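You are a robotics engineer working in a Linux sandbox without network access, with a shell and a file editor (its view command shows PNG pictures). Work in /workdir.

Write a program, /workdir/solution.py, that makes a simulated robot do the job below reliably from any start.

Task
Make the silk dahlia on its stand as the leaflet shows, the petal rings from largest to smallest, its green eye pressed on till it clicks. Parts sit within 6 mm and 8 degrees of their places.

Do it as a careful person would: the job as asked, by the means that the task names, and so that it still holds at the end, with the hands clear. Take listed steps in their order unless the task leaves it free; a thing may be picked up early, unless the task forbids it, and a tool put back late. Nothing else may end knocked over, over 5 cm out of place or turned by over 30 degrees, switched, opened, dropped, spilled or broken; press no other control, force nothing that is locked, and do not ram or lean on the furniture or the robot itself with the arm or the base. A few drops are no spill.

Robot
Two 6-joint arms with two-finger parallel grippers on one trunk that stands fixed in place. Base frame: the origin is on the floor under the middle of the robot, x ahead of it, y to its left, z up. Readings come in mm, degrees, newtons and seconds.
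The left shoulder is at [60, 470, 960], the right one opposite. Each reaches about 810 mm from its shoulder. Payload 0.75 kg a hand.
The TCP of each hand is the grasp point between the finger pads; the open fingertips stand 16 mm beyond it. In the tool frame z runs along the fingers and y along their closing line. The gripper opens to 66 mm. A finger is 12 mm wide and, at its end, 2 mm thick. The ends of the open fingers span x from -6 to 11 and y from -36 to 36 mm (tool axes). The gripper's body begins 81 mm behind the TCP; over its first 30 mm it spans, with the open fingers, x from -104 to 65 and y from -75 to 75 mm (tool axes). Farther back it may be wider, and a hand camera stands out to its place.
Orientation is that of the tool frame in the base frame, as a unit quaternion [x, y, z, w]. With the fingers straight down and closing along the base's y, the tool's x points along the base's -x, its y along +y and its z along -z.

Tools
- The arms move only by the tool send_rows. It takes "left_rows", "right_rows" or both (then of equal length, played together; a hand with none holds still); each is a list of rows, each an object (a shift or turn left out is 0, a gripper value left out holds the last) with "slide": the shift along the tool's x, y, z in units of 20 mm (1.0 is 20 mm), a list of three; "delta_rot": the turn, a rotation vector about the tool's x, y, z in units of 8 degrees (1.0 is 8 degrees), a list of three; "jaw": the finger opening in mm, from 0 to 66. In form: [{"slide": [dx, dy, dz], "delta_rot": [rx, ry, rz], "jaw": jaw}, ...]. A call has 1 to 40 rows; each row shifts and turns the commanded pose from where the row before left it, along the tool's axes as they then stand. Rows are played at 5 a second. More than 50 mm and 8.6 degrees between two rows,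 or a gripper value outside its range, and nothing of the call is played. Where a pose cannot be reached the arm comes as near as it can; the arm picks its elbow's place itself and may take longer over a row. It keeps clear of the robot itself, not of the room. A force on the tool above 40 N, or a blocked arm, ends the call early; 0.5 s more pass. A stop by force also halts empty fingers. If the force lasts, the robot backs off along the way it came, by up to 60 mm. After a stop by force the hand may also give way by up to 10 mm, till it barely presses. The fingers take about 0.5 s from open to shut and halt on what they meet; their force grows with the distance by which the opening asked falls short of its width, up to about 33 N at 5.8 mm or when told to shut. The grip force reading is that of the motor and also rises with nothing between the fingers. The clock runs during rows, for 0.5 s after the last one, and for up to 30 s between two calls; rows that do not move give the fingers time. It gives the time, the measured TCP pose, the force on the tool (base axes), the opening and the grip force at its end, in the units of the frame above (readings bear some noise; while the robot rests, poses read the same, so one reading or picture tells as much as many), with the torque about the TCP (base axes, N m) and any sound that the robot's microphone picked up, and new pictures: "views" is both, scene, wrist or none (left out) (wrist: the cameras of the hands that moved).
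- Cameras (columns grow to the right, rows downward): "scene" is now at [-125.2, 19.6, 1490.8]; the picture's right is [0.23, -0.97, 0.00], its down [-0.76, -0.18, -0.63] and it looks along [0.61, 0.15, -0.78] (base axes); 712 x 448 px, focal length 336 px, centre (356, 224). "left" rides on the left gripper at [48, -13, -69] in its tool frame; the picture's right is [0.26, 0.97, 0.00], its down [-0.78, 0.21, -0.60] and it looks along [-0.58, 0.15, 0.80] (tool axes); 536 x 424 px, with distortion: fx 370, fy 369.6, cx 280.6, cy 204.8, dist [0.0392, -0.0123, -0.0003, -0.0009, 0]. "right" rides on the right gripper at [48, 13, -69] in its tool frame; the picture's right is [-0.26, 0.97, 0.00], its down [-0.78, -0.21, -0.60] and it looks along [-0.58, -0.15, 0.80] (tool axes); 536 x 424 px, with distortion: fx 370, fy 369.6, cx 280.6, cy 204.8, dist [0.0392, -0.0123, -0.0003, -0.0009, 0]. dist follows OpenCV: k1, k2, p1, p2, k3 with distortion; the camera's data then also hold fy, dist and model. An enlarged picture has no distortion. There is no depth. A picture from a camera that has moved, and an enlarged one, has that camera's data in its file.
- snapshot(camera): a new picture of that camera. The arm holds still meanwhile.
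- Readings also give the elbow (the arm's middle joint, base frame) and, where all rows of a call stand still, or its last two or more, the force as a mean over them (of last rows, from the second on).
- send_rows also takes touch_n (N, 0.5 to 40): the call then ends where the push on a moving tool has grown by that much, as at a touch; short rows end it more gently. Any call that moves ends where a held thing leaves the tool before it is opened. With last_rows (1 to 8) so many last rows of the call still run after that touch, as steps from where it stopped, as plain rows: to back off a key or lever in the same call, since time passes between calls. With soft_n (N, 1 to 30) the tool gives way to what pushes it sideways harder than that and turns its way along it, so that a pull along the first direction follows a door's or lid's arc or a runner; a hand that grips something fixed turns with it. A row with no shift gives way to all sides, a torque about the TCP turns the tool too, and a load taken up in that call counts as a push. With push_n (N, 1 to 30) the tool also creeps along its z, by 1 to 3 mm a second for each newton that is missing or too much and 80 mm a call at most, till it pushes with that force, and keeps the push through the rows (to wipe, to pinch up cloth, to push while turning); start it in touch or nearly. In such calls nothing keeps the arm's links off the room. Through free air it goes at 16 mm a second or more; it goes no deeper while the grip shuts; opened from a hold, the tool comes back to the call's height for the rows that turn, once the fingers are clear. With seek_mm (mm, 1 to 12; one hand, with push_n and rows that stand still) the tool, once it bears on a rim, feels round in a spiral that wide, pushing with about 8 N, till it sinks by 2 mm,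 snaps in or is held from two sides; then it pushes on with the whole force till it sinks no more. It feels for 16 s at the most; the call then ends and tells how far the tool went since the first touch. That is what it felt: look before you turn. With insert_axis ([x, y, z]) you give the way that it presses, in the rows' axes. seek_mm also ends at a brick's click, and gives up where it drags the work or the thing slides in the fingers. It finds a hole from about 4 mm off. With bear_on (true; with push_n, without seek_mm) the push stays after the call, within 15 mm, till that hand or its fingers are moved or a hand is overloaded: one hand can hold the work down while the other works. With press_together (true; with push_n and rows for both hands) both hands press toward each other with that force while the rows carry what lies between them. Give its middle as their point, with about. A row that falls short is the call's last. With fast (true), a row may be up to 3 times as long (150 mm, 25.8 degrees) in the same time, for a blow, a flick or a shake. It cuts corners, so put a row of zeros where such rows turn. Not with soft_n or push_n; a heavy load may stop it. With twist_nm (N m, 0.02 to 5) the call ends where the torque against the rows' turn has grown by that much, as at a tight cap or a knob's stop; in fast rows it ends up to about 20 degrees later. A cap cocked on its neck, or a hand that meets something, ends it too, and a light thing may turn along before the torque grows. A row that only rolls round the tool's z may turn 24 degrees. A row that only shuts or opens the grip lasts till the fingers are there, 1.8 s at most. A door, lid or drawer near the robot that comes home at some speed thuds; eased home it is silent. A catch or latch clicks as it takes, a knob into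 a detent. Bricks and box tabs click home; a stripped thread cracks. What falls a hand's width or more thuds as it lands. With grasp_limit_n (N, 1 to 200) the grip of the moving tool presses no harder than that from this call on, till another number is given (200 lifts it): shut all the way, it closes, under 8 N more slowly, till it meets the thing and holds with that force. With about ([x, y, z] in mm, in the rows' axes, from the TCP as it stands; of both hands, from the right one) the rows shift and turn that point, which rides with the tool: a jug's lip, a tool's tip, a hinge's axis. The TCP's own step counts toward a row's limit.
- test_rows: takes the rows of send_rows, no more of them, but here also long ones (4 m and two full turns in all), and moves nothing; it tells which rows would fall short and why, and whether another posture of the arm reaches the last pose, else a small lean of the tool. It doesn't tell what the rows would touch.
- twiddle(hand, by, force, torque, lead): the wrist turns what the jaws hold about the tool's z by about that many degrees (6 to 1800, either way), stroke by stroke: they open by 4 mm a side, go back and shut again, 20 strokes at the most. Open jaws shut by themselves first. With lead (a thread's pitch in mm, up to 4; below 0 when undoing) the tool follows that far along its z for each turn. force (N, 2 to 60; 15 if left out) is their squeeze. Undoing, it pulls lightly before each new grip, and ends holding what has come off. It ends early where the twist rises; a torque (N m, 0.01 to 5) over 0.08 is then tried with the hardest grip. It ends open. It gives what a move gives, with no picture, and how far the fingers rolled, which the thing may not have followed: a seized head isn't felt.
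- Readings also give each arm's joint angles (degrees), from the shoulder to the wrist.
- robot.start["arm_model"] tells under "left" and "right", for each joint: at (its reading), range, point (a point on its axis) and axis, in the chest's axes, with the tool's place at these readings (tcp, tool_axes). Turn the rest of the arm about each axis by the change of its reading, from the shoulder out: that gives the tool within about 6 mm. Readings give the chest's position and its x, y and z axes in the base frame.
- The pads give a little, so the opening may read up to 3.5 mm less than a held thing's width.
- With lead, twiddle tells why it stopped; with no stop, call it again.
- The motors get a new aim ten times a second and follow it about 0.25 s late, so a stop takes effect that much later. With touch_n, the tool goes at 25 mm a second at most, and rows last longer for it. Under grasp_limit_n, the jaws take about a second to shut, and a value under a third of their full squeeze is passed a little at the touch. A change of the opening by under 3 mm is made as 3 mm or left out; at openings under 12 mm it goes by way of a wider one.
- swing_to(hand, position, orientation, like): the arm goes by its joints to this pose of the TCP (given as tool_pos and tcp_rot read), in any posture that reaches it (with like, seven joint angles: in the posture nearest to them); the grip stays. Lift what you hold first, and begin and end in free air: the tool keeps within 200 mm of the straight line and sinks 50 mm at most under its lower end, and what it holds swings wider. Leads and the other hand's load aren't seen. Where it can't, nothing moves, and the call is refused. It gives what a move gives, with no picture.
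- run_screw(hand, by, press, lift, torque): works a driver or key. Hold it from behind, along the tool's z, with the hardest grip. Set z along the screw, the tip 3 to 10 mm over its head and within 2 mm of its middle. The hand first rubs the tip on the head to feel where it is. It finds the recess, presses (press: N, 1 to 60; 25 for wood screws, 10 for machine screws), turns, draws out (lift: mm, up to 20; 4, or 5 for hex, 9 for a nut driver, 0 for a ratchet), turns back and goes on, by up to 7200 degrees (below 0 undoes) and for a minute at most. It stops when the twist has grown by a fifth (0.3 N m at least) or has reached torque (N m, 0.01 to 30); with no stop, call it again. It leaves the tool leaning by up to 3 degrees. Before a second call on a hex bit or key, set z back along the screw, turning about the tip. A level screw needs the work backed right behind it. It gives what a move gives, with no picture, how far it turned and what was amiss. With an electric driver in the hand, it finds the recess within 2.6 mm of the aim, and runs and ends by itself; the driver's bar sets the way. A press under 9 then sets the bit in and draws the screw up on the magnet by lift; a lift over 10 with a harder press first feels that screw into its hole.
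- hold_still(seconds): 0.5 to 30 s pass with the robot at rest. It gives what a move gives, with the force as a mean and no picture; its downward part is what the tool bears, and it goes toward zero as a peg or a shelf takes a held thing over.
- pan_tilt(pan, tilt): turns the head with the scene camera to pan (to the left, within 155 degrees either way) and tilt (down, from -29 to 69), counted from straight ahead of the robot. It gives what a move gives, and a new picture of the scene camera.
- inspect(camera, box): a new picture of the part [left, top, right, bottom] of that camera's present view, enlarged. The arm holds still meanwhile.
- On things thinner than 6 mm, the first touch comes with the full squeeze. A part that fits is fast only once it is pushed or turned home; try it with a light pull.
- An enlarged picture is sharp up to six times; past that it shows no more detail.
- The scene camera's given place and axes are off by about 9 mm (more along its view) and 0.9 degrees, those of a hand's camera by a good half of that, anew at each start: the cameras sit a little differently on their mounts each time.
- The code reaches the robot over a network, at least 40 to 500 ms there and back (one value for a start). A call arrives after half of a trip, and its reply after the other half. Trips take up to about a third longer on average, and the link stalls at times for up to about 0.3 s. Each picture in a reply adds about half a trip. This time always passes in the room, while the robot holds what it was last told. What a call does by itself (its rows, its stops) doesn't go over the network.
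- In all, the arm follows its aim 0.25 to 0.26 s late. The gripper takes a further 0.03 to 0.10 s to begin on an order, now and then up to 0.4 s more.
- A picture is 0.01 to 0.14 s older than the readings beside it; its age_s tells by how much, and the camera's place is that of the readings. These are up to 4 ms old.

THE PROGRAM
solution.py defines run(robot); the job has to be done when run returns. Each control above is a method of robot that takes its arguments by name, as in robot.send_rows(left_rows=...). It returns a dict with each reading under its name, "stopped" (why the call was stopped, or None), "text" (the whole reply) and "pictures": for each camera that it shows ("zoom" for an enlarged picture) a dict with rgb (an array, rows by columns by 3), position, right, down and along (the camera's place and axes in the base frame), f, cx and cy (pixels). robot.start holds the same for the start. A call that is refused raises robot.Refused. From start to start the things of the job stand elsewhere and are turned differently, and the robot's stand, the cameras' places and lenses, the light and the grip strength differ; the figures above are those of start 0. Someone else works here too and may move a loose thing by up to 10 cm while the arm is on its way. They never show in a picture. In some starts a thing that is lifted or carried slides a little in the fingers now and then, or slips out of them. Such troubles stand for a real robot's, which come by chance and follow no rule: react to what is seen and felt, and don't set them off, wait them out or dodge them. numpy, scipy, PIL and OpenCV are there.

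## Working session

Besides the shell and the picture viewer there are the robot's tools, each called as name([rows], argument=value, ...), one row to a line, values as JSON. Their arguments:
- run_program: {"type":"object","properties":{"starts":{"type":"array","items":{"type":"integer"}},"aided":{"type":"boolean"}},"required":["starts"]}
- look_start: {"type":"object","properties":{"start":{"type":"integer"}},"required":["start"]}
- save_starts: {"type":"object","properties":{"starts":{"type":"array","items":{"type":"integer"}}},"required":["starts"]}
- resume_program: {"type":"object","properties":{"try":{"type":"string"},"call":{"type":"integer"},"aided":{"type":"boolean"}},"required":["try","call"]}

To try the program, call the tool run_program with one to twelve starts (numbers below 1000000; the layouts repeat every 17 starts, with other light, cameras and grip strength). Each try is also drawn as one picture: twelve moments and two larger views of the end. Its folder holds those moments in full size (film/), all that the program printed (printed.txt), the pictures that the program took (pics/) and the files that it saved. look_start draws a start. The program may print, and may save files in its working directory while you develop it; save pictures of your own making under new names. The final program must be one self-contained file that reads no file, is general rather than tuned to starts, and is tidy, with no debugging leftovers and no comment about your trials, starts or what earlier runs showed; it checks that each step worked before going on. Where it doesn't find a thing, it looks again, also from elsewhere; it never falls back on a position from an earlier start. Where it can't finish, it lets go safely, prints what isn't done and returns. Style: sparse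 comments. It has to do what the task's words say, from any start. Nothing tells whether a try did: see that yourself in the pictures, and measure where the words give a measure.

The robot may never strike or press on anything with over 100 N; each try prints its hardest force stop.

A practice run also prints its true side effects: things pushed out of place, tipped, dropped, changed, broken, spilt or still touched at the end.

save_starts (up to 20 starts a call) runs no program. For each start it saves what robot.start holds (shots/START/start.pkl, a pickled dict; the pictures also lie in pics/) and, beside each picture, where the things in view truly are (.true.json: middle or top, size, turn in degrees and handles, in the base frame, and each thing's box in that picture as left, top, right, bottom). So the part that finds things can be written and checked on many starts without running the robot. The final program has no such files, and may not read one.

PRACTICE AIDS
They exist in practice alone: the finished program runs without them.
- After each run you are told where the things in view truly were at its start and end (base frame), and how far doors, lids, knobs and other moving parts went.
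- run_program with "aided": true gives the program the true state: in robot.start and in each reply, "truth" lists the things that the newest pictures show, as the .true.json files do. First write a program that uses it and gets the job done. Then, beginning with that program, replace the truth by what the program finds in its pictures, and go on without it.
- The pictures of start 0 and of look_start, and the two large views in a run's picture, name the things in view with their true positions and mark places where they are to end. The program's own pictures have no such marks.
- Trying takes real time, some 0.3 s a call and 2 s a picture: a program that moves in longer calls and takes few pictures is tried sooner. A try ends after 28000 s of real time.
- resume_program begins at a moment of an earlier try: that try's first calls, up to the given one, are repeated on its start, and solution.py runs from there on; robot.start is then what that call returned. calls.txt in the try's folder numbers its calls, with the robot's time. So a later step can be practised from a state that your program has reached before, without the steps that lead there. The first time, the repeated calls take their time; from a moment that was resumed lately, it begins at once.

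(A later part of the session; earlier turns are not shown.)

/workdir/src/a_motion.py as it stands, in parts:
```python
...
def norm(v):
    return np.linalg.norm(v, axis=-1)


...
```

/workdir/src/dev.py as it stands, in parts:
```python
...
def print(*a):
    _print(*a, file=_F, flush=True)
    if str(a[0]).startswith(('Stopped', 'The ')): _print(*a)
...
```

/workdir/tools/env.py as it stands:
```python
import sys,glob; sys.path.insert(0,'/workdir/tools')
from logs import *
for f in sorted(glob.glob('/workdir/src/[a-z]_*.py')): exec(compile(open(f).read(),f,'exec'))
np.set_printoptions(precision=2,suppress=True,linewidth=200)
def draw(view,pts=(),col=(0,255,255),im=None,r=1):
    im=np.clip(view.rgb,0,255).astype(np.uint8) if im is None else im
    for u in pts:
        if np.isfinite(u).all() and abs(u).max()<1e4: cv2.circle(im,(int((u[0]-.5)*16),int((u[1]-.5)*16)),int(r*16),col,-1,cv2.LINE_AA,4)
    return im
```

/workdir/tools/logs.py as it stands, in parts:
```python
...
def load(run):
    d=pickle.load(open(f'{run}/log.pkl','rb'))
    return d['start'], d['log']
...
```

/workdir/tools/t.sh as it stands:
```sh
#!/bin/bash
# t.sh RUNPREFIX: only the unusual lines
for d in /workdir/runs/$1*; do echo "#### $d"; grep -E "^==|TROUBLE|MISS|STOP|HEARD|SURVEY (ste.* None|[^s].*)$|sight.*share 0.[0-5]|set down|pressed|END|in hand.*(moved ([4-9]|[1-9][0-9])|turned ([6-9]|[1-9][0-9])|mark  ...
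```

run_program(starts=[108,110,111,113,114,115,116,117], aided=true)

```text
start 108: the program ran to its end; ended at 1392 s after 775 calls; force stops 0; side effects: none; picture: runs/050_start108/film.png
truly, at the start (base frame, mm): flower stand middle [440.0, -38.0, 760.0], turned -58.0 degrees; dahlia stem middle [552.0, -358.0, 837.0], turned -90.0 degrees; dahlia leaf collar middle [513.0, -240.0, 757.0], turned -90.0 degrees; dahlia leaf collar middle [594.0, -199.0, 757.0], turned -117.0 degrees; dahlia calyx middle [445.0, -200.0, 754.0], turned -90.0 degrees; petal ring middle [625.0, 350.0, 748.0], turned 108.0 degrees; petal ring middle [327.0, 261.0, 758.0], turned 83.0 degrees; petal ring middle [446.0, 400.0, 760.0], turned 42.0 degrees; petal ring middle [447.0, 242.0, 761.0], turned 71.0 degrees; petal ring middle [312.0, -147.0, 755.0], turned 174.0 degrees; petal ring middle [627.0, -315.0, 754.0], turned -18.0 degrees; stamen crown middle [591.0, -390.0, 755.0], turned 95.0 degrees; flower eye middle [452.0, -376.0, 755.0], turned 25.0 degrees; dahlia trimmings board middle [465.0, -280.0, 757.0], turned -90.0 degrees; dahlia parts board middle [450.0, 331.0, 747.0], turned -94.0 degrees
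truly, at the end (base frame, mm): flower stand middle [440.0, -38.0, 760.0], turned -58.0 degrees; dahlia leaf collar middle [440.0, -36.0, 811.0], turned -78.0 degrees; dahlia leaf collar middle [441.0, -36.0, 829.0], turned -78.0 degrees; petal ring middle [441.0, -35.0, 856.0], turned 54.0 degrees; petal ring middle [440.0, -35.0, 869.0], turned -98.0 degrees; petal ring middle [441.0, -35.0, 881.0], turned -167.0 degrees; petal ring middle [441.0, -35.0, 891.0], turned -98.0 degrees; petal ring middle [441.0, -34.0, 900.0], turned 174.0 degrees; petal ring middle [441.0, -34.0, 907.0], turned -29.0 degrees; stamen crown middle [441.0, -34.0, 911.0], turned 120.0 degrees; flower eye middle [441.0, -34.0, 921.0], turned 87.0 degrees; dahlia parts board middle [450.0, 331.0, 747.0], turned -94.0 degrees; dahlia trimmings board middle [465.0, -280.0, 757.0], turned -90.0 degrees

start 110: the program ran to its end; ended at 386 s after 249 calls; force stops 0; side effects: none; picture: runs/050_start110/film.png
truly, at the start (base frame, mm): flower stand middle [469.0, -54.0, 760.0], turned -163.0 degrees; dahlia stem middle [552.0, -358.0, 837.0], turned -90.0 degrees; dahlia leaf collar middle [513.0, -240.0, 757.0], turned -90.0 degrees; dahlia leaf collar middle [613.0, -176.0, 757.0], turned 93.0 degrees; dahlia calyx middle [441.0, -162.0, 754.0], turned 95.0 degrees; petal ring middle [590.0, 420.0, 754.0], turned -49.0 degrees; petal ring middle [424.0, 172.0, 756.0], turned 95.0 degrees; petal ring middle [330.0, 310.0, 760.0], turned 22.0 degrees; petal ring middle [594.0, 184.0, 761.0], turned 129.0 degrees; petal ring middle [355.0, -181.0, 762.0], turned 101.0 degrees; petal ring middle [459.0, -412.0, 754.0], turned 140.0 degrees; stamen crown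 middle [621.0, -350.0, 752.0], turned 120.0 degrees; flower eye middle [369.0, -290.0, 755.0], turned 102.0 degrees; dahlia trimmings board middle [465.0, -280.0, 757.0], turned -90.0 degrees; dahlia parts board middle [474.0, 300.0, 747.0], turned -89.0 degrees
truly, at the end (base frame, mm): flower stand middle [469.0, -54.0, 760.0], turned -163.0 degrees; dahlia stem middle [552.0, -358.0, 837.0], turned -90.0 degrees; dahlia leaf collar middle [513.0, -240.0, 757.0], turned -90.0 degrees; dahlia leaf collar middle [613.0, -176.0, 757.0], turned 93.0 degrees; dahlia calyx middle [441.0, -162.0, 754.0], turned 95.0 degrees; petal ring middle [590.0, 420.0, 754.0], turned -49.0 degrees; petal ring middle [424.0, 172.0, 756.0], turned 95.0 degrees; petal ring middle [330.0, 310.0, 760.0], turned 22.0 degrees; petal ring middle [594.0, 184.0, 761.0], turned 129.0 degrees; petal ring middle [355.0, -181.0, 762.0], turned 101.0 degrees; petal ring middle [459.0, -412.0, 754.0], turned 140.0 degrees; stamen crown middle [621.0, -350.0, 752.0], turned 120.0 degrees; flower eye middle [369.0, -290.0, 755.0], turned 102.0 degrees; dahlia parts board middle [474.0, 300.0, 747.0], turned -89.0 degrees; dahlia trimmings board middle [465.0, -280.0, 757.0], turned -90.0 degrees
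Stopped, as the 62 mm ring did not serve to calibrate the right arm. Not in place: stem, first leaf collar, second leaf collar, calyx, 124 mm ring, 110 mm ring, 96 mm ring, 82 mm ring, 62 mm ring, 48 mm ring, stamen crown, eye.

start 111: the program ran to its end; ended at 1443 s after 855 calls; force stops 0; side effects: none; picture: runs/050_start111/film.png
truly, at the start (base frame, mm): flower stand middle [457.0, -10.0, 760.0], turned 129.0 degrees; dahlia stem middle [558.0, -321.0, 837.0], turned -91.0 degrees; dahlia leaf collar middle [521.0, -202.0, 757.0], turned -91.0 degrees; dahlia leaf collar middle [588.0, -203.0, 757.0], turned -91.0 degrees; dahlia calyx middle [453.0, -161.0, 754.0], turned -91.0 degrees; petal ring middle [547.0, 394.0, 754.0], turned -87.0 degrees; petal ring middle [397.0, 243.0, 758.0], turned -65.0 degrees; petal ring middle [367.0, 434.0, 760.0], turned -52.0 degrees; petal ring middle [580.0, 260.0, 761.0], turned 171.0 degrees; petal ring middle [336.0, -147.0, 762.0], turned 101.0 degrees; petal ring middle [608.0, -351.0, 760.0], turned -51.0 degrees; stamen crown middle [394.0, -346.0, 755.0], turned -153.0 degrees; flower eye middle [361.0, -231.0, 755.0], turned 22.0 degrees; dahlia trimmings board middle [472.0, -241.0, 757.0], turned -91.0 degrees; dahlia parts board middle [468.0, 334.0, 747.0], turned -87.0 degrees
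truly, at the end (base frame, mm): flower stand middle [457.0, -10.0, 760.0], turned 129.0 degrees; dahlia leaf collar middle [456.0, -10.0, 811.0], turned 45.0 degrees; dahlia leaf collar middle [456.0, -9.0, 829.0], turned 43.0 degrees; dahlia calyx middle [455.0, -9.0, 844.0], turned -124.0 degrees; petal ring middle [455.0, -9.0, 856.0], turned 146.0 degrees; petal ring middle [454.0, -9.0, 869.0], turned 138.0 degrees; petal ring middle [455.0, -9.0, 881.0], turned 92.0 degrees; petal ring middle [454.0, -8.0, 891.0], turned 108.0 degrees; petal ring middle [454.0, -9.0, 900.0], turned -92.0 degrees; petal ring middle [454.0, -9.0, 907.0], turned -34.0 degrees; stamen crown middle [453.0, -9.0, 911.0], turned -5.0 degrees; flower eye middle [454.0, -9.0, 921.0], turned 145.0 degrees; dahlia parts board middle [468.0, 334.0, 747.0], turned -87.0 degrees

start 113: the program ran to its end; ended at 1191 s after 761 calls; force stops 0; side effects: none; picture: runs/050_start113/film.png
truly, at the start (base frame, mm): flower stand middle [474.0, 111.0, 760.0], turned 25.0 degrees; dahlia stem middle [555.0, -268.0, 837.0], turned -87.0 degrees; dahlia leaf collar middle [510.0, -153.0, 757.0], turned -87.0 degrees; dahlia leaf collar middle [592.0, -116.0, 757.0], turned -81.0 degrees; dahlia calyx middle [449.0, -154.0, 754.0], turned -98.0 degrees; petal ring middle [602.0, 438.0, 754.0], turned 14.0 degrees; petal ring middle [392.0, 307.0, 758.0], turned 163.0 degrees; petal ring middle [443.0, 448.0, 760.0], turned 51.0 degrees; petal ring middle [538.0, 287.0, 761.0], turned 74.0 degrees; petal ring middle [316.0, -93.0, 762.0], turned 150.0 degrees; petal ring middle [364.0, -217.0, 760.0], turned 142.0 degrees; stamen crown middle [507.0, -266.0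, 755.0], turned -44.0 degrees; flower eye middle [592.0, -307.0, 755.0], turned -112.0 degrees; dahlia parts board middle [464.0, 335.0, 747.0], turned -96.0 degrees; dahlia trimmings board middle [464.0, -195.0, 757.0], turned -87.0 degrees
truly, at the end (base frame, mm): flower stand middle [384.0, 139.0, 760.0], turned 26.0 degrees; dahlia leaf collar middle [382.0, 140.0, 829.0], turned -23.0 degrees; dahlia leaf collar middle [383.0, 140.0, 811.0], turned -23.0 degrees; petal ring middle [382.0, 141.0, 856.0], turned 162.0 degrees; petal ring middle [382.0, 141.0, 869.0], turned 46.0 degrees; petal ring middle [383.0, 141.0, 881.0], turned 65.0 degrees; petal ring middle [382.0, 142.0, 891.0], turned 169.0 degrees; petal ring middle [382.0, 142.0, 900.0], turned 13.0 degrees; petal ring middle [382.0, 142.0, 907.0], turned -3.0 degrees; stamen crown middle [382.0, 142.0, 911.0], turned 76.0 degrees; flower eye middle [382.0, 142.0, 921.0], turned -125.0 degrees; dahlia parts board middle [464.0, 335.0, 747.0], turned -96.0 degrees

start 114: the program ran to its end; ended at 1480 s after 810 calls; force stops 0; side effects: none; picture: runs/050_start114/film.png
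truly, at the start (base frame, mm): flower stand middle [487.0, 68.0, 760.0], turned -36.0 degrees; dahlia stem middle [552.0, -358.0, 837.0], turned -90.0 degrees; dahlia leaf collar middle [488.0, -148.0, 751.0], turned 107.0 degrees; dahlia leaf collar middle [578.0, -180.0, 757.0], turned 85.0 degrees; dahlia calyx middle [711.0, -326.0, 746.0], turned 99.0 degrees; petal ring middle [584.0, 381.0, 754.0], turned -26.0 degrees; petal ring middle [334.0, 172.0, 758.0], turned -12.0 degrees; petal ring middle [384.0, 416.0, 759.0], turned -46.0 degrees; petal ring middle [550.0, 214.0, 761.0], turned -90.0 degrees; petal ring middle [393.0, -197.0, 762.0], turned 75.0 degrees; petal ring middle [387.0, -375.0, 760.0], turned -161.0 degrees; stamen crown middle [558.0, -399.0, 755.0], turned 32.0 degrees; flower eye middle [502.0, -339.0, 755.0], turned -42.0 degrees; dahlia trimmings board middle [465.0, -280.0, 757.0], turned -90.0 degrees; dahlia parts board middle [465.0, 290.0, 747.0], turned -90.0 degrees
truly, at the end (base frame, mm): flower stand middle [487.0, 68.0, 760.0], turned -36.0 degrees; dahlia leaf collar middle [488.0, 67.0, 811.0], turned 118.0 degrees; dahlia leaf collar middle [487.0, 67.0, 829.0], turned 108.0 degrees; petal ring middle [488.0, 66.0, 856.0], turned 89.0 degrees; petal ring middle [488.0, 66.0, 869.0], turned 139.0 degrees; petal ring middle [488.0, 66.0, 881.0], turned 93.0 degrees; petal ring middle [488.0, 66.0, 891.0], turned -84.0 degrees; petal ring middle [488.0, 65.0, 900.0], turned -29.0 degrees; petal ring middle [488.0, 65.0, 907.0], turned 30.0 degrees; stamen crown middle [489.0, 65.0, 911.0], turned -1.0 degrees; flower eye middle [489.0, 65.0, 921.0], turned 67.0 degrees; dahlia parts board middle [464.0, 290.0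, 747.0], turned -90.0 degrees; dahlia trimmings board middle [465.0, -280.0, 757.0], turned -90.0 degrees

start 115: the program ran to its end; ended at 1064 s after 707 calls; force stops 0; side effects: none; picture: runs/050_start115/film.png
truly, at the start (base frame, mm): flower stand middle [378.0, 20.0, 760.0], turned -20.0 degrees; dahlia stem middle [502.0, -308.0, 837.0], turned -90.0 degrees; dahlia leaf collar middle [463.0, -190.0, 757.0], turned -90.0 degrees; dahlia leaf collar middle [579.0, -160.0, 751.0], turned 91.0 degrees; dahlia calyx middle [255.0, -353.0, 749.0], turned -8.0 degrees; petal ring middle [530.0, 422.0, 754.0], turned 68.0 degrees; petal ring middle [381.0, 241.0, 758.0], turned -79.0 degrees; petal ring middle [364.0, 373.0, 760.0], turned 115.0 degrees; petal ring middle [516.0, 252.0, 761.0], turned -79.0 degrees; petal ring middle [295.0, -112.0, 762.0], turned 135.0 degrees; petal ring middle [296.0, -227.0, 760.0], turned 45.0 degrees; stamen crown middle [536.0, -264.0, 755.0], turned 96.0 degrees; flower eye middle [310.0, -297.0, 755.0], turned 57.0 degrees; dahlia trimmings board middle [415.0, -230.0, 757.0], turned -90.0 degrees; dahlia parts board middle [419.0, 311.0, 747.0], turned -79.0 degrees
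truly, at the end (base frame, mm): flower stand middle [378.0, 20.0, 760.0], turned -20.0 degrees; dahlia leaf collar middle [377.0, 19.0, 811.0], turned 78.0 degrees; dahlia leaf collar middle [377.0, 18.0, 829.0], turned 71.0 degrees; petal ring middle [378.0, 17.0, 856.0], turned 42.0 degrees; petal ring middle [378.0, 17.0, 869.0], turned -5.0 degrees; petal ring middle [377.0, 16.0, 881.0], turned 170.0 degrees; petal ring middle [378.0, 16.0, 891.0], turned 52.0 degrees; petal ring middle [378.0, 16.0, 900.0], turned -18.0 degrees; petal ring middle [378.0, 16.0, 907.0], turned 165.0 degrees; stamen crown middle [378.0, 16.0, 911.0], turned 165.0 degrees; flower eye middle [377.0, 16.0, 921.0], turned 180.0 degrees; dahlia parts board middle [417.0, 312.0, 747.0], turned -80.0 degrees

start 116: the program ran to its end; ended at 914 s after 575 calls; force stops 8, the hardest at 55 N; side effects: dahlia pink is still touched; dahlia stem is still touched; picture: runs/050_start116/film.png
truly, at the start (base frame, mm): flower stand middle [392.0, 74.0, 760.0], turned 16.0 degrees; dahlia stem middle [552.0, -258.0, 837.0], turned -90.0 degrees; dahlia leaf collar middle [327.0, -309.0, 749.0], turned -4.0 degrees; dahlia leaf collar middle [593.0, -151.0, 757.0], turned 114.0 degrees; dahlia calyx middle [497.0, -93.0, 754.0], turned -120.0 degrees; petal ring middle [598.0, 510.0, 754.0], turned -91.0 degrees; petal ring middle [384.0, 259.0, 754.0], turned -108.0 degrees; petal ring middle [335.0, 464.0, 760.0], turned -133.0 degrees; petal ring middle [581.0, 309.0, 761.0], turned 169.0 degrees; petal ring middle [303.0, -124.0, 756.0], turned 54.0 degrees; petal ring middle [360.0, -225.0, 760.0], turned -90.0 degrees; stamen crown middle [459.0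, -305.0, 752.0], turned -174.0 degrees; flower eye middle [600.0, -277.0, 755.0], turned 94.0 degrees; dahlia trimmings board middle [465.0, -180.0, 757.0], turned -90.0 degrees
truly, at the end (base frame, mm): flower stand middle [392.0, 73.0, 760.0], turned 17.0 degrees; dahlia stem middle [460.0, 584.0, 779.0], turned 8.0 degrees; dahlia leaf collar middle [455.0, 583.0, 776.0], turned -87.0 degrees; dahlia leaf collar middle [440.0, 579.0, 769.0], turned -87.0 degrees; dahlia calyx middle [469.0, 586.0, 783.0], turned 68.0 degrees; petal ring middle [480.0, 589.0, 789.0], turned 91.0 degrees; petal ring middle [492.0, 593.0, 795.0], turned -92.0 degrees; petal ring middle [502.0, 595.0, 800.0], turned -69.0 degrees; petal ring middle [511.0, 597.0, 804.0], turned -34.0 degrees; petal ring middle [303.0, -124.0, 756.0], turned 54.0 degrees; petal ring middle [360.0, -225.0, 760.0], turned -90.0 degrees; stamen crown middle [459.0, -305.0, 752.0], turned -174.0 degrees; dahlia parts board middle [474.0, 396.0, 747.0], turned -86.0 degrees
Stopped, as stopped in row 6 (left hand): the force on the tool passed its limit at 51 N (the readings are from after the stop); the commanded pose is now the measured one. Not in place: 82 mm ring, 62 mm ring, 48 mm ring, stamen crown, eye.
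The left hand could not be put away: stopped in row 7 (left hand): the force on the tool passed its limit at 49 N (the readings are from after the stop); the commanded pose is now the measured one

start 117: the program ran to its end; ended at 1267 s after 763 calls; force stops 0; side effects: none; picture: runs/050_start117/film.png
truly, at the start (base frame, mm): flower stand middle [380.0, 71.0, 760.0], turned 163.0 degrees; dahlia stem middle [562.0, -280.0, 837.0], turned -89.0 degrees; dahlia leaf collar middle [522.0, -162.0, 757.0], turned -89.0 degrees; dahlia leaf collar middle [589.0, -162.0, 757.0], turned -89.0 degrees; dahlia calyx middle [438.0, -98.0, 754.0], turned 44.0 degrees; petal ring middle [510.0, 406.0, 754.0], turned -5.0 degrees; petal ring middle [347.0, 308.0, 758.0], turned -96.0 degrees; petal ring middle [307.0, 464.0, 760.0], turned 43.0 degrees; petal ring middle [517.0, 267.0, 758.0], turned -109.0 degrees; petal ring middle [355.0, -89.0, 762.0], turned 89.0 degrees; petal ring middle [384.0, -311.0, 760.0], turned 25.0 degrees; stamen crown middle [487.0, -279.0, 755.0], turned 152.0 degrees; flower eye middle [388.0, -243.0, 755.0], turned -38.0 degrees; dahlia trimmings board middle [474.0, -203.0, 757.0], turned -89.0 degrees
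truly, at the end (base frame, mm): flower stand middle [380.0, 71.0, 760.0], turned 163.0 degrees; dahlia leaf collar middle [379.0, 72.0, 811.0], turned -91.0 degrees; dahlia calyx middle [378.0, 72.0, 844.0], turned -26.0 degrees; petal ring middle [378.0, 71.0, 856.0], turned -64.0 degrees; petal ring middle [378.0, 72.0, 869.0], turned 167.0 degrees; petal ring middle [378.0, 72.0, 881.0], turned -78.0 degrees; petal ring middle [378.0, 72.0, 891.0], turned -174.0 degrees; petal ring middle [377.0, 72.0, 900.0], turned 13.0 degrees; petal ring middle [377.0, 72.0, 907.0], turned -122.0 degrees; stamen crown middle [377.0, 72.0, 911.0], turned -55.0 degrees; flower eye middle [377.0, 72.0, 921.0], turned 177.0 degrees; dahlia parts board middle [443.0, 397.0, 747.0], turned -90.0 degrees
```

```bash
cd /workdir; tools/t.sh 050 170; cat runs/050_start110/notes.txt | cut -c1-200
```

```text
#### /workdir/runs/050_start108
== put_on ['eye']
  [702] TROUBLE the eye is not where it was seen
  [765] pressed [ -0.06   1.12 -11.18] [ 2.5  5.3 14.2]
END calls 775 cpu 86
#### /workdir/runs/050_start110
== calibrate ['right']
  [63] TROUBLE the calyx did not serve to calibrate the right arm
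  [89] TROUBLE the 62 mm ring did not serve to calibrate the right arm
  [115] TROUBLE the 48 mm ring did not serve to calibrate the right arm
  [141] TROUBLE the calyx did not serve to calibrate the right arm
  [167] TROUBLE the 62 mm ring did not serve to calibrate the right arm
  [193] TROUBLE the 48 mm ring did not serve to calibrate the right arm
  [219] TROUBLE the calyx did not serve to calibrate the right arm
  [245] TROUBLE the 62 mm ring did not serve to calibrate the right arm
END calls 249 cpu 87
#### /workdir/runs/050_start111
== align []
  [103]    sight stand's hole [454.4  -11.05 773.3 ] share 0.46
== put_on ['48 mm ring']
  [601] TROUBLE the 48 mm ring is not where it was seen
== put_on ['stamen crown']
  [688] HEARD thud
  [688] STOP stopped in row 31 (right hand): the held thing left the tool; the commanded pose is now the measured one
  [688] TROUBLE stopped in row 31 (right hand): the held thing left the tool; the commanded pose is now the measured one
  [747] set down stamen crown [ 525.5 -474.5  747.5] tilt 25
== put_on ['eye']
  [845] pressed [ -0.54  -0.41 -11.45] [ 1.1  2.9 13. ]
END calls 855 cpu 107
#### /workdir/runs/050_start113
== align []
  [99]    sight stand's hole [434.87 106.63 791.96] share 0.50
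  [101]    sight stand's hole [436.39 112.89 783.3 ] share 0.53
  [106]    sight stand's hole [478.99  85.97 773.53] share 0.19
  [106] TROUBLE the stand's hole is not where it was expected
== put_on ['eye']
  [751] pressed [ -0.79  -0.53 -10.95] [ 2.4  3.7 12.4]
END calls 761 cpu 86
#### /workdir/runs/050_start114
== set_stem []
  [159] MISS
  [193] MISS
== put_on ['eye']
  [800] pressed [ -1.07  -0.86 -12.19] [ 1.1  1.4 12.1]
END calls 810 cpu 79
#### /workdir/runs/050_start115
== put_on ['eye']
  [697] pressed [ -0.82   0.27 -11.6 ] [ 0.6  1.5 12.4]
END calls 707 cpu 77
#### /workdir/runs/050_start116
  [13] SURVEY eye None None
== align []
  [121] SURVEY eye None None
== put_on ['calyx']
  [301] TROUBLE the calyx has moved
== put_on ['82 mm ring']
  [549] STOP stopped in row 3 (left hand): the held thing left the tool; the commanded pose is now the measured one
  [549] TROUBLE stopped in row 3 (left hand): the held thing left the tool; the commanded pose is now the measured one
  [551] set down 82 mm ring [500.5  600.5  745.81] tilt 10
  [552] STOP stopped in row 23 (left hand): the force on the tool passed its limit at 45 N (the readings are from after the stop); the commanded pose is now the measured 
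  [552] TROUBLE stopped in row 23 (left hand): the force on the tool passed its limit at 45 N (the readings are from after the stop); the commanded pose is now the measur
  [554] set down 82 mm ring [500.5  600.5  745.81] tilt 10
  [555] STOP stopped in row 5 (left hand): the force on the tool passed its limit at 54 N (the readings are from after the stop); the commanded pose is now the measured o
  [555] TROUBLE stopped in row 5 (left hand): the force on the tool passed its limit at 54 N (the readings are from after the stop); the commanded pose is now the measure
  [557] set down 82 mm ring [500.5  600.5  745.81] tilt 10
  [558] STOP stopped in row 5 (left hand): the force on the tool passed its limit at 47 N (the readings are from after the stop); the commanded pose is now the measured o
  [558] TROUBLE stopped in row 5 (left hand): the force on the tool passed its limit at 47 N (the readings are from after the stop); the commanded pose is now the measure
  [560] set down 82 mm ring [500.5  600.5  745.81] tilt 10
  [561] STOP stopped in row 5 (left hand): the force on the tool passed its limit at 52 N (the readings are from after the stop); the commanded pose is now the measured o
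  [561] TROUBLE stopped in row 5 (left hand): the force on the tool passed its limit at 52 N (the readings are from after the stop); the commanded pose is now the measure
  [563] set down 82 mm ring [500.5  600.5  745.81] tilt 10
  [564] STOP stopped in row 6 (left hand): the force on the tool passed its limit at 55 N (the readings are from after the stop); the commanded pose is now the measured o
  [564] TROUBLE stopped in row 6 (left hand): the force on the tool passed its limit at 55 N (the readings are from after the stop); the commanded pose is now the measure
  [566] set down 82 mm ring [500.5  600.5  745.81] tilt 10
  [567] STOP stopped in row 6 (left hand): the force on the tool passed its limit at 46 N (the readings are from after the stop); the commanded pose is now the measured o
  [567] TROUBLE stopped in row 6 (left hand): the force on the tool passed its limit at 46 N (the readings are from after the stop); the commanded pose is now the measure
  [569] set down 82 mm ring [500.5  600.5  745.81] tilt 10
  [570] STOP stopped in row 6 (left hand): the force on the tool passed its limit at 51 N (the readings are from after the stop); the commanded pose is now the measured o
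  [570] TROUBLE stopped in row 6 (left hand): the force on the tool passed its limit at 51 N (the readings are from after the stop); the commanded pose is now the measure
  [571] set down 82 mm ring [500.5  600.5  745.81] tilt 10
  [573] STOP stopped in row 7 (left hand): the force on the tool passed its limit at 49 N (the readings are from after the stop); the commanded pose is now the measured o
END calls 575 cpu 91
#### /workdir/runs/050_start117
== calibrate ['right']
  [61] TROUBLE the 62 mm ring did not serve to calibrate the right arm
== align []
  [126]    sight stand's hole [379.77  72.45 773.54] share 0.54
== set_stem []
  [187] MISS
== put_on ['eye']
  [753] pressed [  0.16  -0.54 -11.25] [ 2.   2.2 15.3]
END calls 763 cpu 86
  [13] leaflet [ 703.86  -20.05   66.   1005.  ]
== calibrate ['left']
  [46] calibrated left 110 mm ring 11 [ 0.   -0.05  0.08 -2.34  0.45 -1.14] scatter 0.19
tip left [ 2.85 -0.02 17.5 ] 0.616
== calibrate ['right']
  [63] calibrated right calyx 0 [0. 0. 0. 0. 0. 0.] 
  [63] TROUBLE the calyx did not serve to calibrate the right arm
  [80] leaflet [ 703.86  -20.05   66.   1005.  ]
  [89] calibrated right 62 mm ring 0 [0. 0. 0. 0. 0. 0.] 
  [89] TROUBLE the 62 mm ring did not serve to calibrate the right arm
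  [106] leaflet [ 703.86  -20.05   66.   1005.  ]
  [115] calibrated right 48 mm ring 0 [0. 0. 0. 0. 0. 0.] 
  [115] TROUBLE the 48 mm ring did not serve to calibrate the right arm
  [132] leaflet [ 703.86  -20.05   66.   1005.  ]
  [141] calibrated right calyx 0 [0. 0. 0. 0. 0. 0.] 
  [141] TROUBLE the calyx did not serve to calibrate the right arm
  [158] leaflet [ 703.86  -20.05   66.   1005.  ]
  [167] calibrated right 62 mm ring 0 [0. 0. 0. 0. 0. 0.] 
  [167] TROUBLE the 62 mm ring did not serve to calibrate the right arm
  [184] leaflet [ 703.86  -20.05   66.   1005.  ]
  [193] calibrated right 48 mm ring 0 [0. 0. 0. 0. 0. 0.] 
  [193] TROUBLE the 48 mm ring did not serve to calibrate the right arm
  [210] leaflet [ 703.86  -20.05   66.   1005.  ]
  [219] calibrated right calyx 0 [0. 0. 0. 0. 0. 0.] 
  [219] TROUBLE the calyx did not serve to calibrate the right arm
  [236] leaflet [ 703.86  -20.05   66.   1005.  ]
  [245] calibrated right 62 mm ring 0 [0. 0. 0. 0. 0. 0.] 
  [245] TROUBLE the 62 mm ring did not serve to calibrate the right arm
Stopped, as the 62 mm ring did not serve to calibrate the right arm. Not in place: stem, first leaf collar, second leaf collar, calyx, 124 mm ring, 110 mm ring, 96 mm ring, 82 mm ring, 62 mm ring, 48 
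END calls 249 cpu 87
rss 479
```

View /workdir/runs/050_start116/film.png

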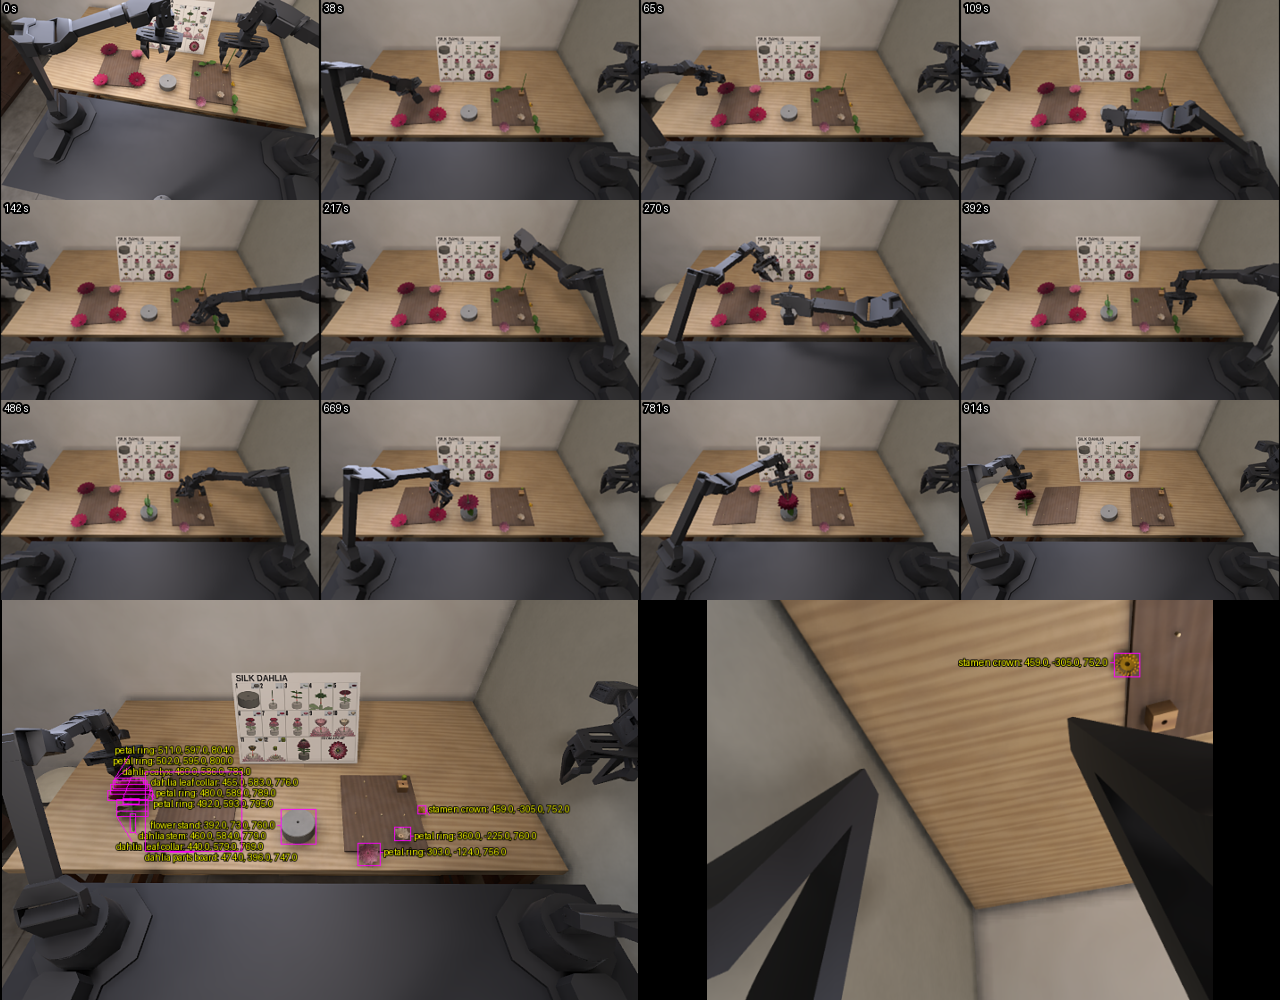

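```bash
cd /workdir; grep -A22 "put_on \['82" runs/050_start116/notes.txt | cut -c1-200; cat tools/tr.py; python3 tools/tr.py runs/050_start116 540 552 ring 82 | cut -c1-250
```

```text
== put_on ['82 mm ring']
  [515]    view [-4.62 -0.57 -0.  ] tilt 2 18 mark 0.86
  [518]    view [-4.23 -1.06 -0.14] tilt 2 73 mark 0.84
  [527] at [ 0.38 -0.32 -0.34] up 0.5 [-4.9  2.9  1.4] tilt 0 lean 27
  [529] in hand [ 0.02 -0.07 14.27] moved 1.2 turned 0.3 lean 27.9 side 0.0 seen 27.9 -1.1 mark 0.76 12.6
  [529]    covered 4.5 reached 5.0
  [531] in hand [ 0.01 -0.08 14.28] moved 0.0 turned 0.0 lean 27.9 side 0.0 seen 27.7 -1.2 mark 0.74 12.6
  [533] in hand [ 0.42 -0.1  15.46] moved 1.2 turned 0.0 lean 27.9 side 0.0 seen 28.9 -0.0 mark 0.80 12.3
  [539] in hand [ 0.45 -0.09 15.42] moved 0.0 turned 0.0 lean 27.9 side 0.0 seen 28.7 0.6 mark 0.79 12.3
  [549] STOP stopped in row 3 (left hand): the held thing left the tool; the commanded pose is now the measured one
  [549] TROUBLE stopped in row 3 (left hand): the held thing left the tool; the commanded pose is now the measured one
  [551] set down 82 mm ring [500.5  600.5  745.81] tilt 10
  [552] STOP stopped in row 23 (left hand): the force on the tool passed its limit at 45 N (the readings are from after the stop); the commanded pose is now the measured one
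  [552] TROUBLE stopped in row 23 (left hand): the force on the tool passed its limit at 45 N (the readings are from after the stop); the commanded pose is now the measured one
  [554] set down 82 mm ring [500.5  600.5  745.81] tilt 10
  [555] STOP stopped in row 5 (left hand): the force on the tool passed its limit at 54 N (the readings are from after the stop); the commanded pose is now the measured one
  [555] TROUBLE stopped in row 5 (left hand): the force on the tool passed its limit at 54 N (the readings are from after the stop); the commanded pose is now the measured one
  [557] set down 82 mm ring [500.5  600.5  745.81] tilt 10
  [558] STOP stopped in row 5 (left hand): the force on the tool passed its limit at 47 N (the readings are from after the stop); the commanded pose is now the measured one
  [558] TROUBLE stopped in row 5 (left hand): the force on the tool passed its limit at 47 N (the readings are from after the stop); the commanded pose is now the measured one
  [560] set down 82 mm ring [500.5  600.5  745.81] tilt 10
  [561] STOP stopped in row 5 (left hand): the force on the tool passed its limit at 52 N (the readings are from after the stop); the commanded pose is now the measured one
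  [561] TROUBLE stopped in row 5 (left hand): the force on the tool passed its limit at 52 N (the readings are from after the stop); the commanded pose is now the measured one
# tr.py RUN from to name [hand]: truth of a thing with the hand's readings
import sys; sys.path.insert(0,'/workdir/tools')
from logs import *
s,L=load(sys.argv[1]); a,b=int(sys.argv[2]),int(sys.argv[3]); name=sys.argv[4]; size=int(sys.argv[5]) if len(sys.argv)>5 else None
for e in L[a-1:b]:
    r=e['r']; h='left' if 'left_rows' in e['args'] else 'right'
    T=[(t['centre'],t.get('tilt')) for t in r.get('truth',[]) if name in t['name'] and (size is None or t['size'][0]==size)]
    if e['call']=='send_rows': print(e['n'],h[0],r[h+'_tool_pos'],'w',r[h+'_gripper_width'],r[h+'_grasp_force'],r[h+'_contact_force'],r.get('heard') or '',*[str(t).replace('.0','') for t in T])
    else: print(e['n'],e['call'],*[str(t).replace('.0','') for t in T])
540 l [401.8, 70.9, 953.0] w 12.3 13.8 [9.2, -7.5, 0.7]  ([396, 74, 941], 1)
541 l [402.1, 70.4, 950.5] w 12.3 13.9 [9.3, -7.6, 0.7]  ([397, 73, 938], 1)
542 l [401.2, 73.0, 947.5] w 12.3 13.9 [-1.0, 0.1, -2.6]  ([396, 75, 935], 1)
543 l [401.7, 72.8, 947.7] w 12.3 13.9 [2.9, -1.3, -0.4]  ([396, 75, 935], 1)
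544 l [402.5, 71.8, 947.4] w 12.3 13.9 [6.2, -4.6, 1.7]  ([397, 74, 935], 1)
545 l [401.9, 71.6, 943.0] w 12.3 14.0 [6.2, -6.7, 0.5]  ([396, 74, 931], 1)
546 l [401.4, 71.2, 938.6] w 12.3 14.1 [6.8, -5.3, 0.5]  ([396, 74, 926], 1)
547 l [402.2, 70.4, 936.3] w 12.3 13.8 [4.8, -4.6, 1.8]  ([397, 73, 924], 1)
548 l [401.5, 70.4, 926.2] w 12.3 13.8 [6.3, -4.6, -0.5]  ([396, 73, 914], 1)
549 l [400.8, 71.4, 920.3] w 3.9 16.4 [0.6, -1.9, -0.1]  ([395, 74, 891], 2)
550 l [400.8, 71.4, 920.2] w 3.9 16.3 [1.9, -1.1, 1.0]  ([395, 74, 891], 1)
551 l [401.3, 71.2, 990.9] w 4.2 15.0 [-7.8, 7.2, -2.3]  ([396, 73, 961], 2)
552 l [513.7, 598.2, 894.4] w 4.5 15.5 [-3.7, -1.0, 3.5]  ([508, 594, 884], 4)
```

```bash
cd /workdir; python3 tools/show.py runs/050_start110 47 115 6; cat tools/show.py
```

```text
import sys
exec(open('/workdir/tools/env.py').read())
s,L=load(sys.argv[1] if '/' in sys.argv[1] else last(sys.argv[1]))
a,b=int(sys.argv[2]),int(sys.argv[3]); cols=int(sys.argv[4]) if len(sys.argv)>4 else 4
ims=[];lab=[]
for e in L:
    if a<=e['n']<=b and e['r']['pictures']:
        ims.append(pic(e)['rgb']); lab.append(f"{e['n']} {e['tag'] or ''}")
sheet(ims,cols,1400//cols,labels=lab)
```

View /tmp/m.png

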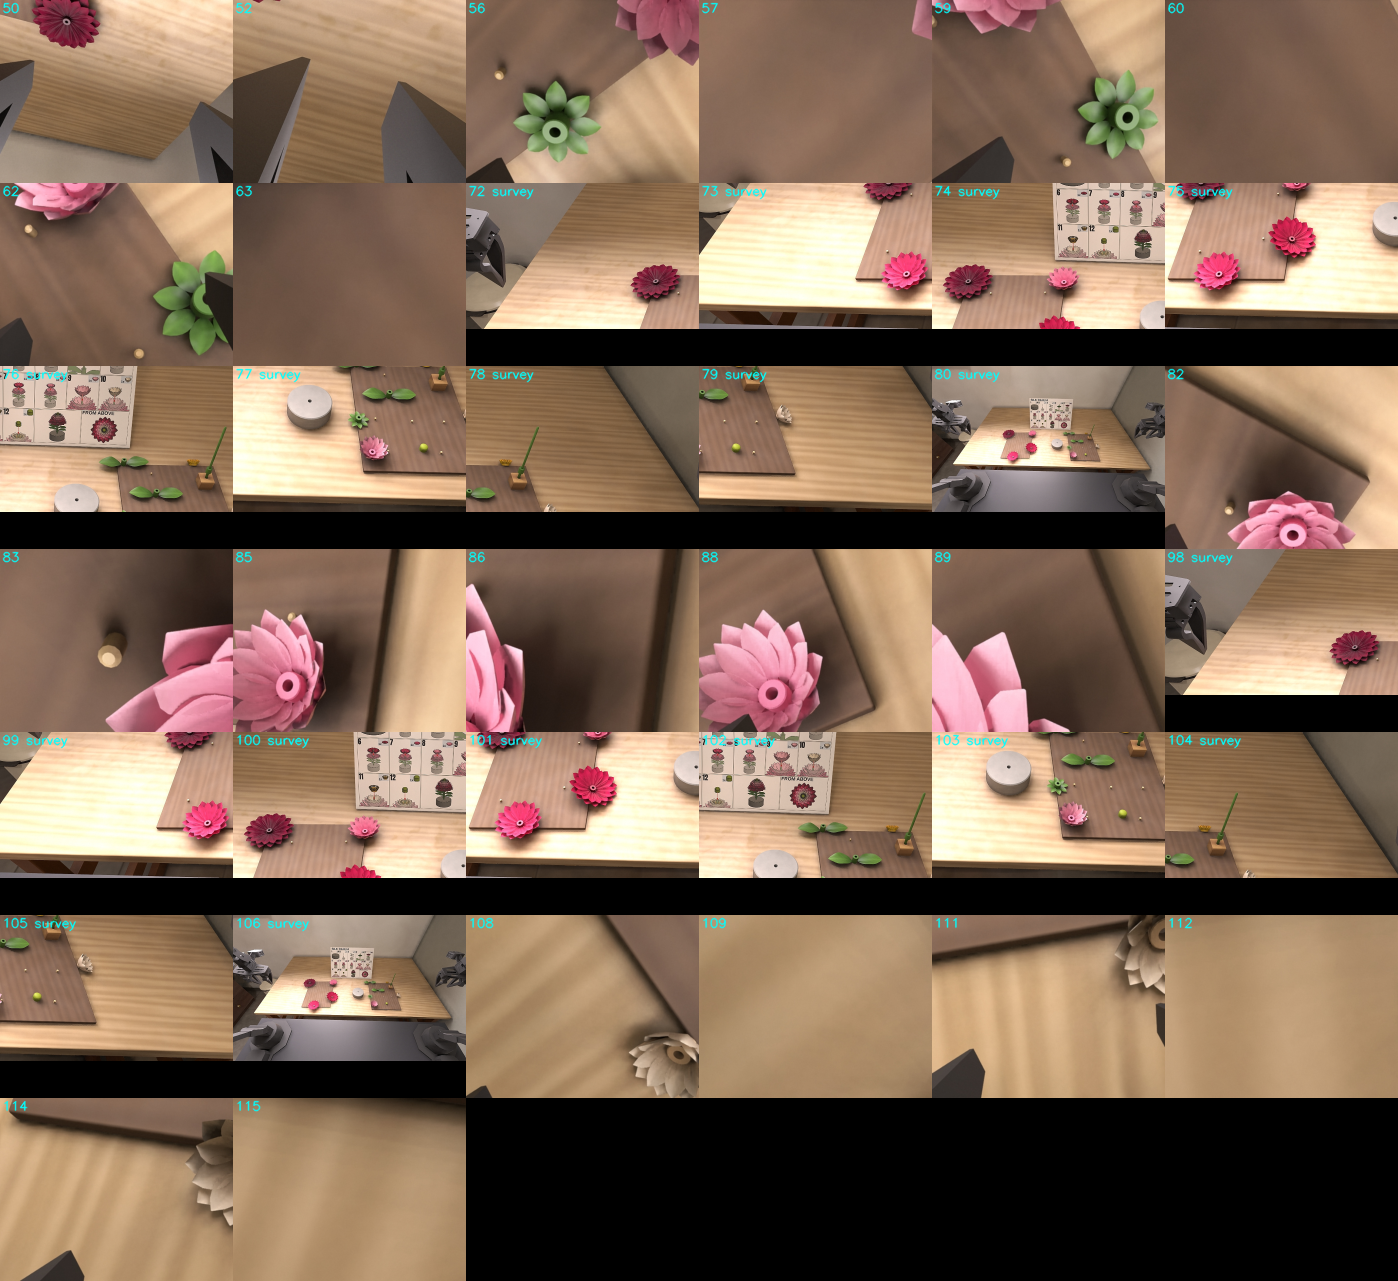

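```bash
cd /workdir; cat tools/logs.py; cat > /tmp/q1.py <<'EOF'
import sys; sys.path.insert(0,'/workdir/tools')
from logs import *
out=[]
for d in sorted(glob.glob('runs/04[3-9]*')+glob.glob('runs/050*')):
    try: s,L=load(d)
    except Exception: continue
    row=[d[5:]]
    for h in ('left','right'):
        for e in L:
            if e['call']=='inspect' and e['args']['camera']==h and 'bore' in e:
                eye,axes,a,(poses,mark)=e['bore'][0]
                guess=a[0]; 
                v=guess-eye; v/=np.linalg.norm(v); m=poses[0][0]-guess
                row.append('%s %.0f(%.2f)'%(h[0],np.linalg.norm(m-(m@v)*v),mark)); break
    for e in L:
        if 'shape' in e and e['shape'][0][0]=='hole_lines':
            n,eye,axes,guess,ax,a,o=e['shape'][0]
            v=guess-eye; v/=np.linalg.norm(v); m=o[0]-guess
            row.append('hole %.0f(%.2f)'%(np.linalg.norm(m-(m@v)*v),o[2])); break
    print(*row,end=' | ')
EOF
python3 /tmp/q1.py
```

```text
import pickle, cv2, glob, numpy as np
def load(run):
    d=pickle.load(open(f'{run}/log.pkl','rb'))
    return d['start'], d['log']
def pic(e,cam=None):
    ps=e['r']['pictures']; p=dict(ps[cam] if cam else next(iter(ps.values())))
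    p['rgb']=np.ascontiguousarray(cv2.imdecode(p['png'],1)[...,::-1]); return p
def last(start='*'): return sorted(glob.glob(f'runs/*_start{start}'))[-1]
def sheet(ims,cols=4,W=380,out='/tmp/m.png',labels=None):
    ims=[cv2.resize(m,(W,int(m.shape[0]*W/m.shape[1])),interpolation=cv2.INTER_AREA) for m in ims]
    H=max(m.shape[0] for m in ims); rows=(len(ims)+cols-1)//cols
    o=np.zeros((rows*H,cols*W,3),np.uint8)
    for i,m in enumerate(ims):
        if m.ndim==2: m=np.dstack([m]*3)
        o[(i//cols)*H:(i//cols)*H+m.shape[0],(i%cols)*W:(i%cols+1)*W]=m
        if labels: cv2.putText(o,str(labels[i]),((i%cols)*W+2,(i//cols)*H+12),0,.42,(0,255,255),1,cv2.LINE_AA)
    cv2.imwrite(out,o[...,::-1])
def plot(panels,out='/tmp/m.png',W=1400,H=300):
    ims=[]
    for x,Y,name in panels:
        im=np.full((H,W,3),255,np.uint8); x=np.array(x,float); Y=np.array(Y,float).reshape(len(x),-1); lo,hi=Y.min(),Y.max()
        X=(40+(x-x.min())/np.ptp(x)*(W-50)).astype(int)
        for v in np.linspace(lo,hi,7):
            y=int(H-10-(v-lo)/(hi-lo)*(H-20)); cv2.line(im,(40,y),(W,y),(220,220,220)); cv2.putText(im,'%.1f'%v,(0,y+4),0,.4,(0,0,0))
        for k in range(0,len(x),max(1,len(x)//14)): cv2.putText(im,'%g'%x[k],(X[k],H-2),0,.4,(0,0,0))
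        for k,c in zip(range(Y.shape[1]),[(0,0,255),(0,160,0),(255,0,0),(0,160,220),(200,0,200),(0,0,0)]):
            P=np.c_[X,(H-10-(Y[:,k]-lo)/(hi-lo)*(H-20)).astype(int)]
            cv2.polylines(im,[P],False,c,1,cv2.LINE_AA)
            for p in P: cv2.circle(im,tuple(map(int,p)),2,c,-1)
        cv2.putText(im,name,(60,14),0,.5,(0,0,0)); ims.append(im)
    cv2.imwrite(out,np.vstack(ims))
043_start51 l 4(0.93) r 12(0.99) hole 15(0.96) | 043_start53 l 9(0.54) r 15(0.78) hole 14(0.74) | 043_start55 l 21(1.00) r 19(1.00) hole 14(0.88) | 043_start57 l 10(0.97) r 8(0.97) hole 6(0.90) | 043_start62 l 20(1.00) r 8(0.98) hole 25(0.93) | 043_start69 l 11(1.00) r 13(0.99) hole 7(0.72) | 043_start75 l 29(0.67) r 0(0.00) hole 16(0.57) | 043_start78 l 17(0.99) r 16(1.00) hole 18(0.85) | 044_start51 l 6(0.97) r 13(0.99) hole 15(0.97) | 044_start62 l 20(1.00) r 8(0.98) hole 24(0.91) | 044_start68 l 0(0.00) r 32(1.00) hole 32(0.96) | 044_start75 l 30(0.69) r 0(0.00) hole 18(0.84) | 044_start78 l 17(0.94) r 16(1.00) hole 18(0.78) | 044_start86 l 7(0.96) r 8(0.92) hole 14(0.86) | 045_start68 l 21(1.00) r 32(1.00) hole 32(0.90) | 045_start70 l 15(0.96) r 8(0.98) hole 19(0.70) | 045_start71 l 17(1.00) r 15(1.00) hole 10(0.89) | 045_start78 l 17(0.96) r 16(0.99) hole 18(0.82) | 045_start86 l 7(0.98) r 8(1.00) hole 14(0.86) | 046_start87 l 6(0.96) r 5(0.96) hole 15(0.84) | 046_start88 l 4(0.98) r 16(0.98) hole 19(0.90) | 046_start90 l 11(0.94) r 14(0.95) hole 7(0.75) | 046_start91 l 10(0.97) r 1(0.68) hole 13(0.78) | 046_start93 l 6(0.92) r 11(0.99) hole 8(0.80) | 046_start94 l 10(1.00) r 5(0.97) hole 14(0.79) | 046_start96 l 9(1.00) r 7(1.00) hole 20(0.91) | 046_start97 l 11(0.98) r 2(0.98) hole 22(0.79) | 046_start98 l 24(0.95) r 18(0.93) hole 18(0.80) | 047_start85 l 28(0.31) r 28(0.93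) hole 20(0.75) | 047_start87 l 6(0.94) r 5(0.94) hole 15(0.84) | 047_start89 l 23(0.97) r 0(0.00) hole 31(0.95) | 047_start92 l 16(0.96) r 16(0.94) hole 15(0.93) | 047_start95 l 3(0.99) r 8(0.95) hole 10(0.78) | 048_start85 l 0(0.00) r 28(0.88) hole 21(0.79) | 048_start87 l 6(0.92) r 5(0.96) hole 14(0.80) | 048_start89 l 23(0.98) r 36(1.00) hole 31(0.97) | 048_start92 l 16(0.97) r 17(0.96) hole 15(0.90) | 048_start95 l 3(0.95) r 8(1.00) hole 11(0.85) | 048_start96 l 9(1.00) r 7(1.00) hole 20(0.95) | 049_start102 l 15(0.99) r 26(0.90) hole 23(0.76) | 049_start103 l 31(0.97) r 22(1.00) hole 25(0.93) | 049_start104 l 17(0.97) r 30(0.85) hole 40(0.79) | 049_start105 l 23(1.00) r 19(0.99) hole 18(0.95) | 049_start106 l 11(0.95) r 12(1.00) hole 6(0.80) | 049_start107 l 15(1.00) r 15(1.00) hole 3(0.76) | 049_start109 l 15(0.98) r 36(0.29) hole 15(0.81) | 049_start112 l 10(0.99) r 10(0.98) hole 11(0.89) | 050_start108 l 31(1.00) r 27(0.60) hole 16(0.70) | 050_start110 l 38(1.00) r 0(0.00) | 050_start111 l 32(0.96) r 32(1.00) hole 15(0.90) | 050_start113 l 9(0.95) r 13(1.00) hole 35(0.61) | 050_start114 l 22(0.97) r 23(0.95) hole 6(0.82) | 050_start115 l 32(1.00) r 31(0.97) hole 30(0.91) | 050_start116 l 18(0.93) r 16(0.94) hole 20(0.76) | 050_start117 l 7(1.00) r 0(0.00) hole 7(0.78) | 
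```

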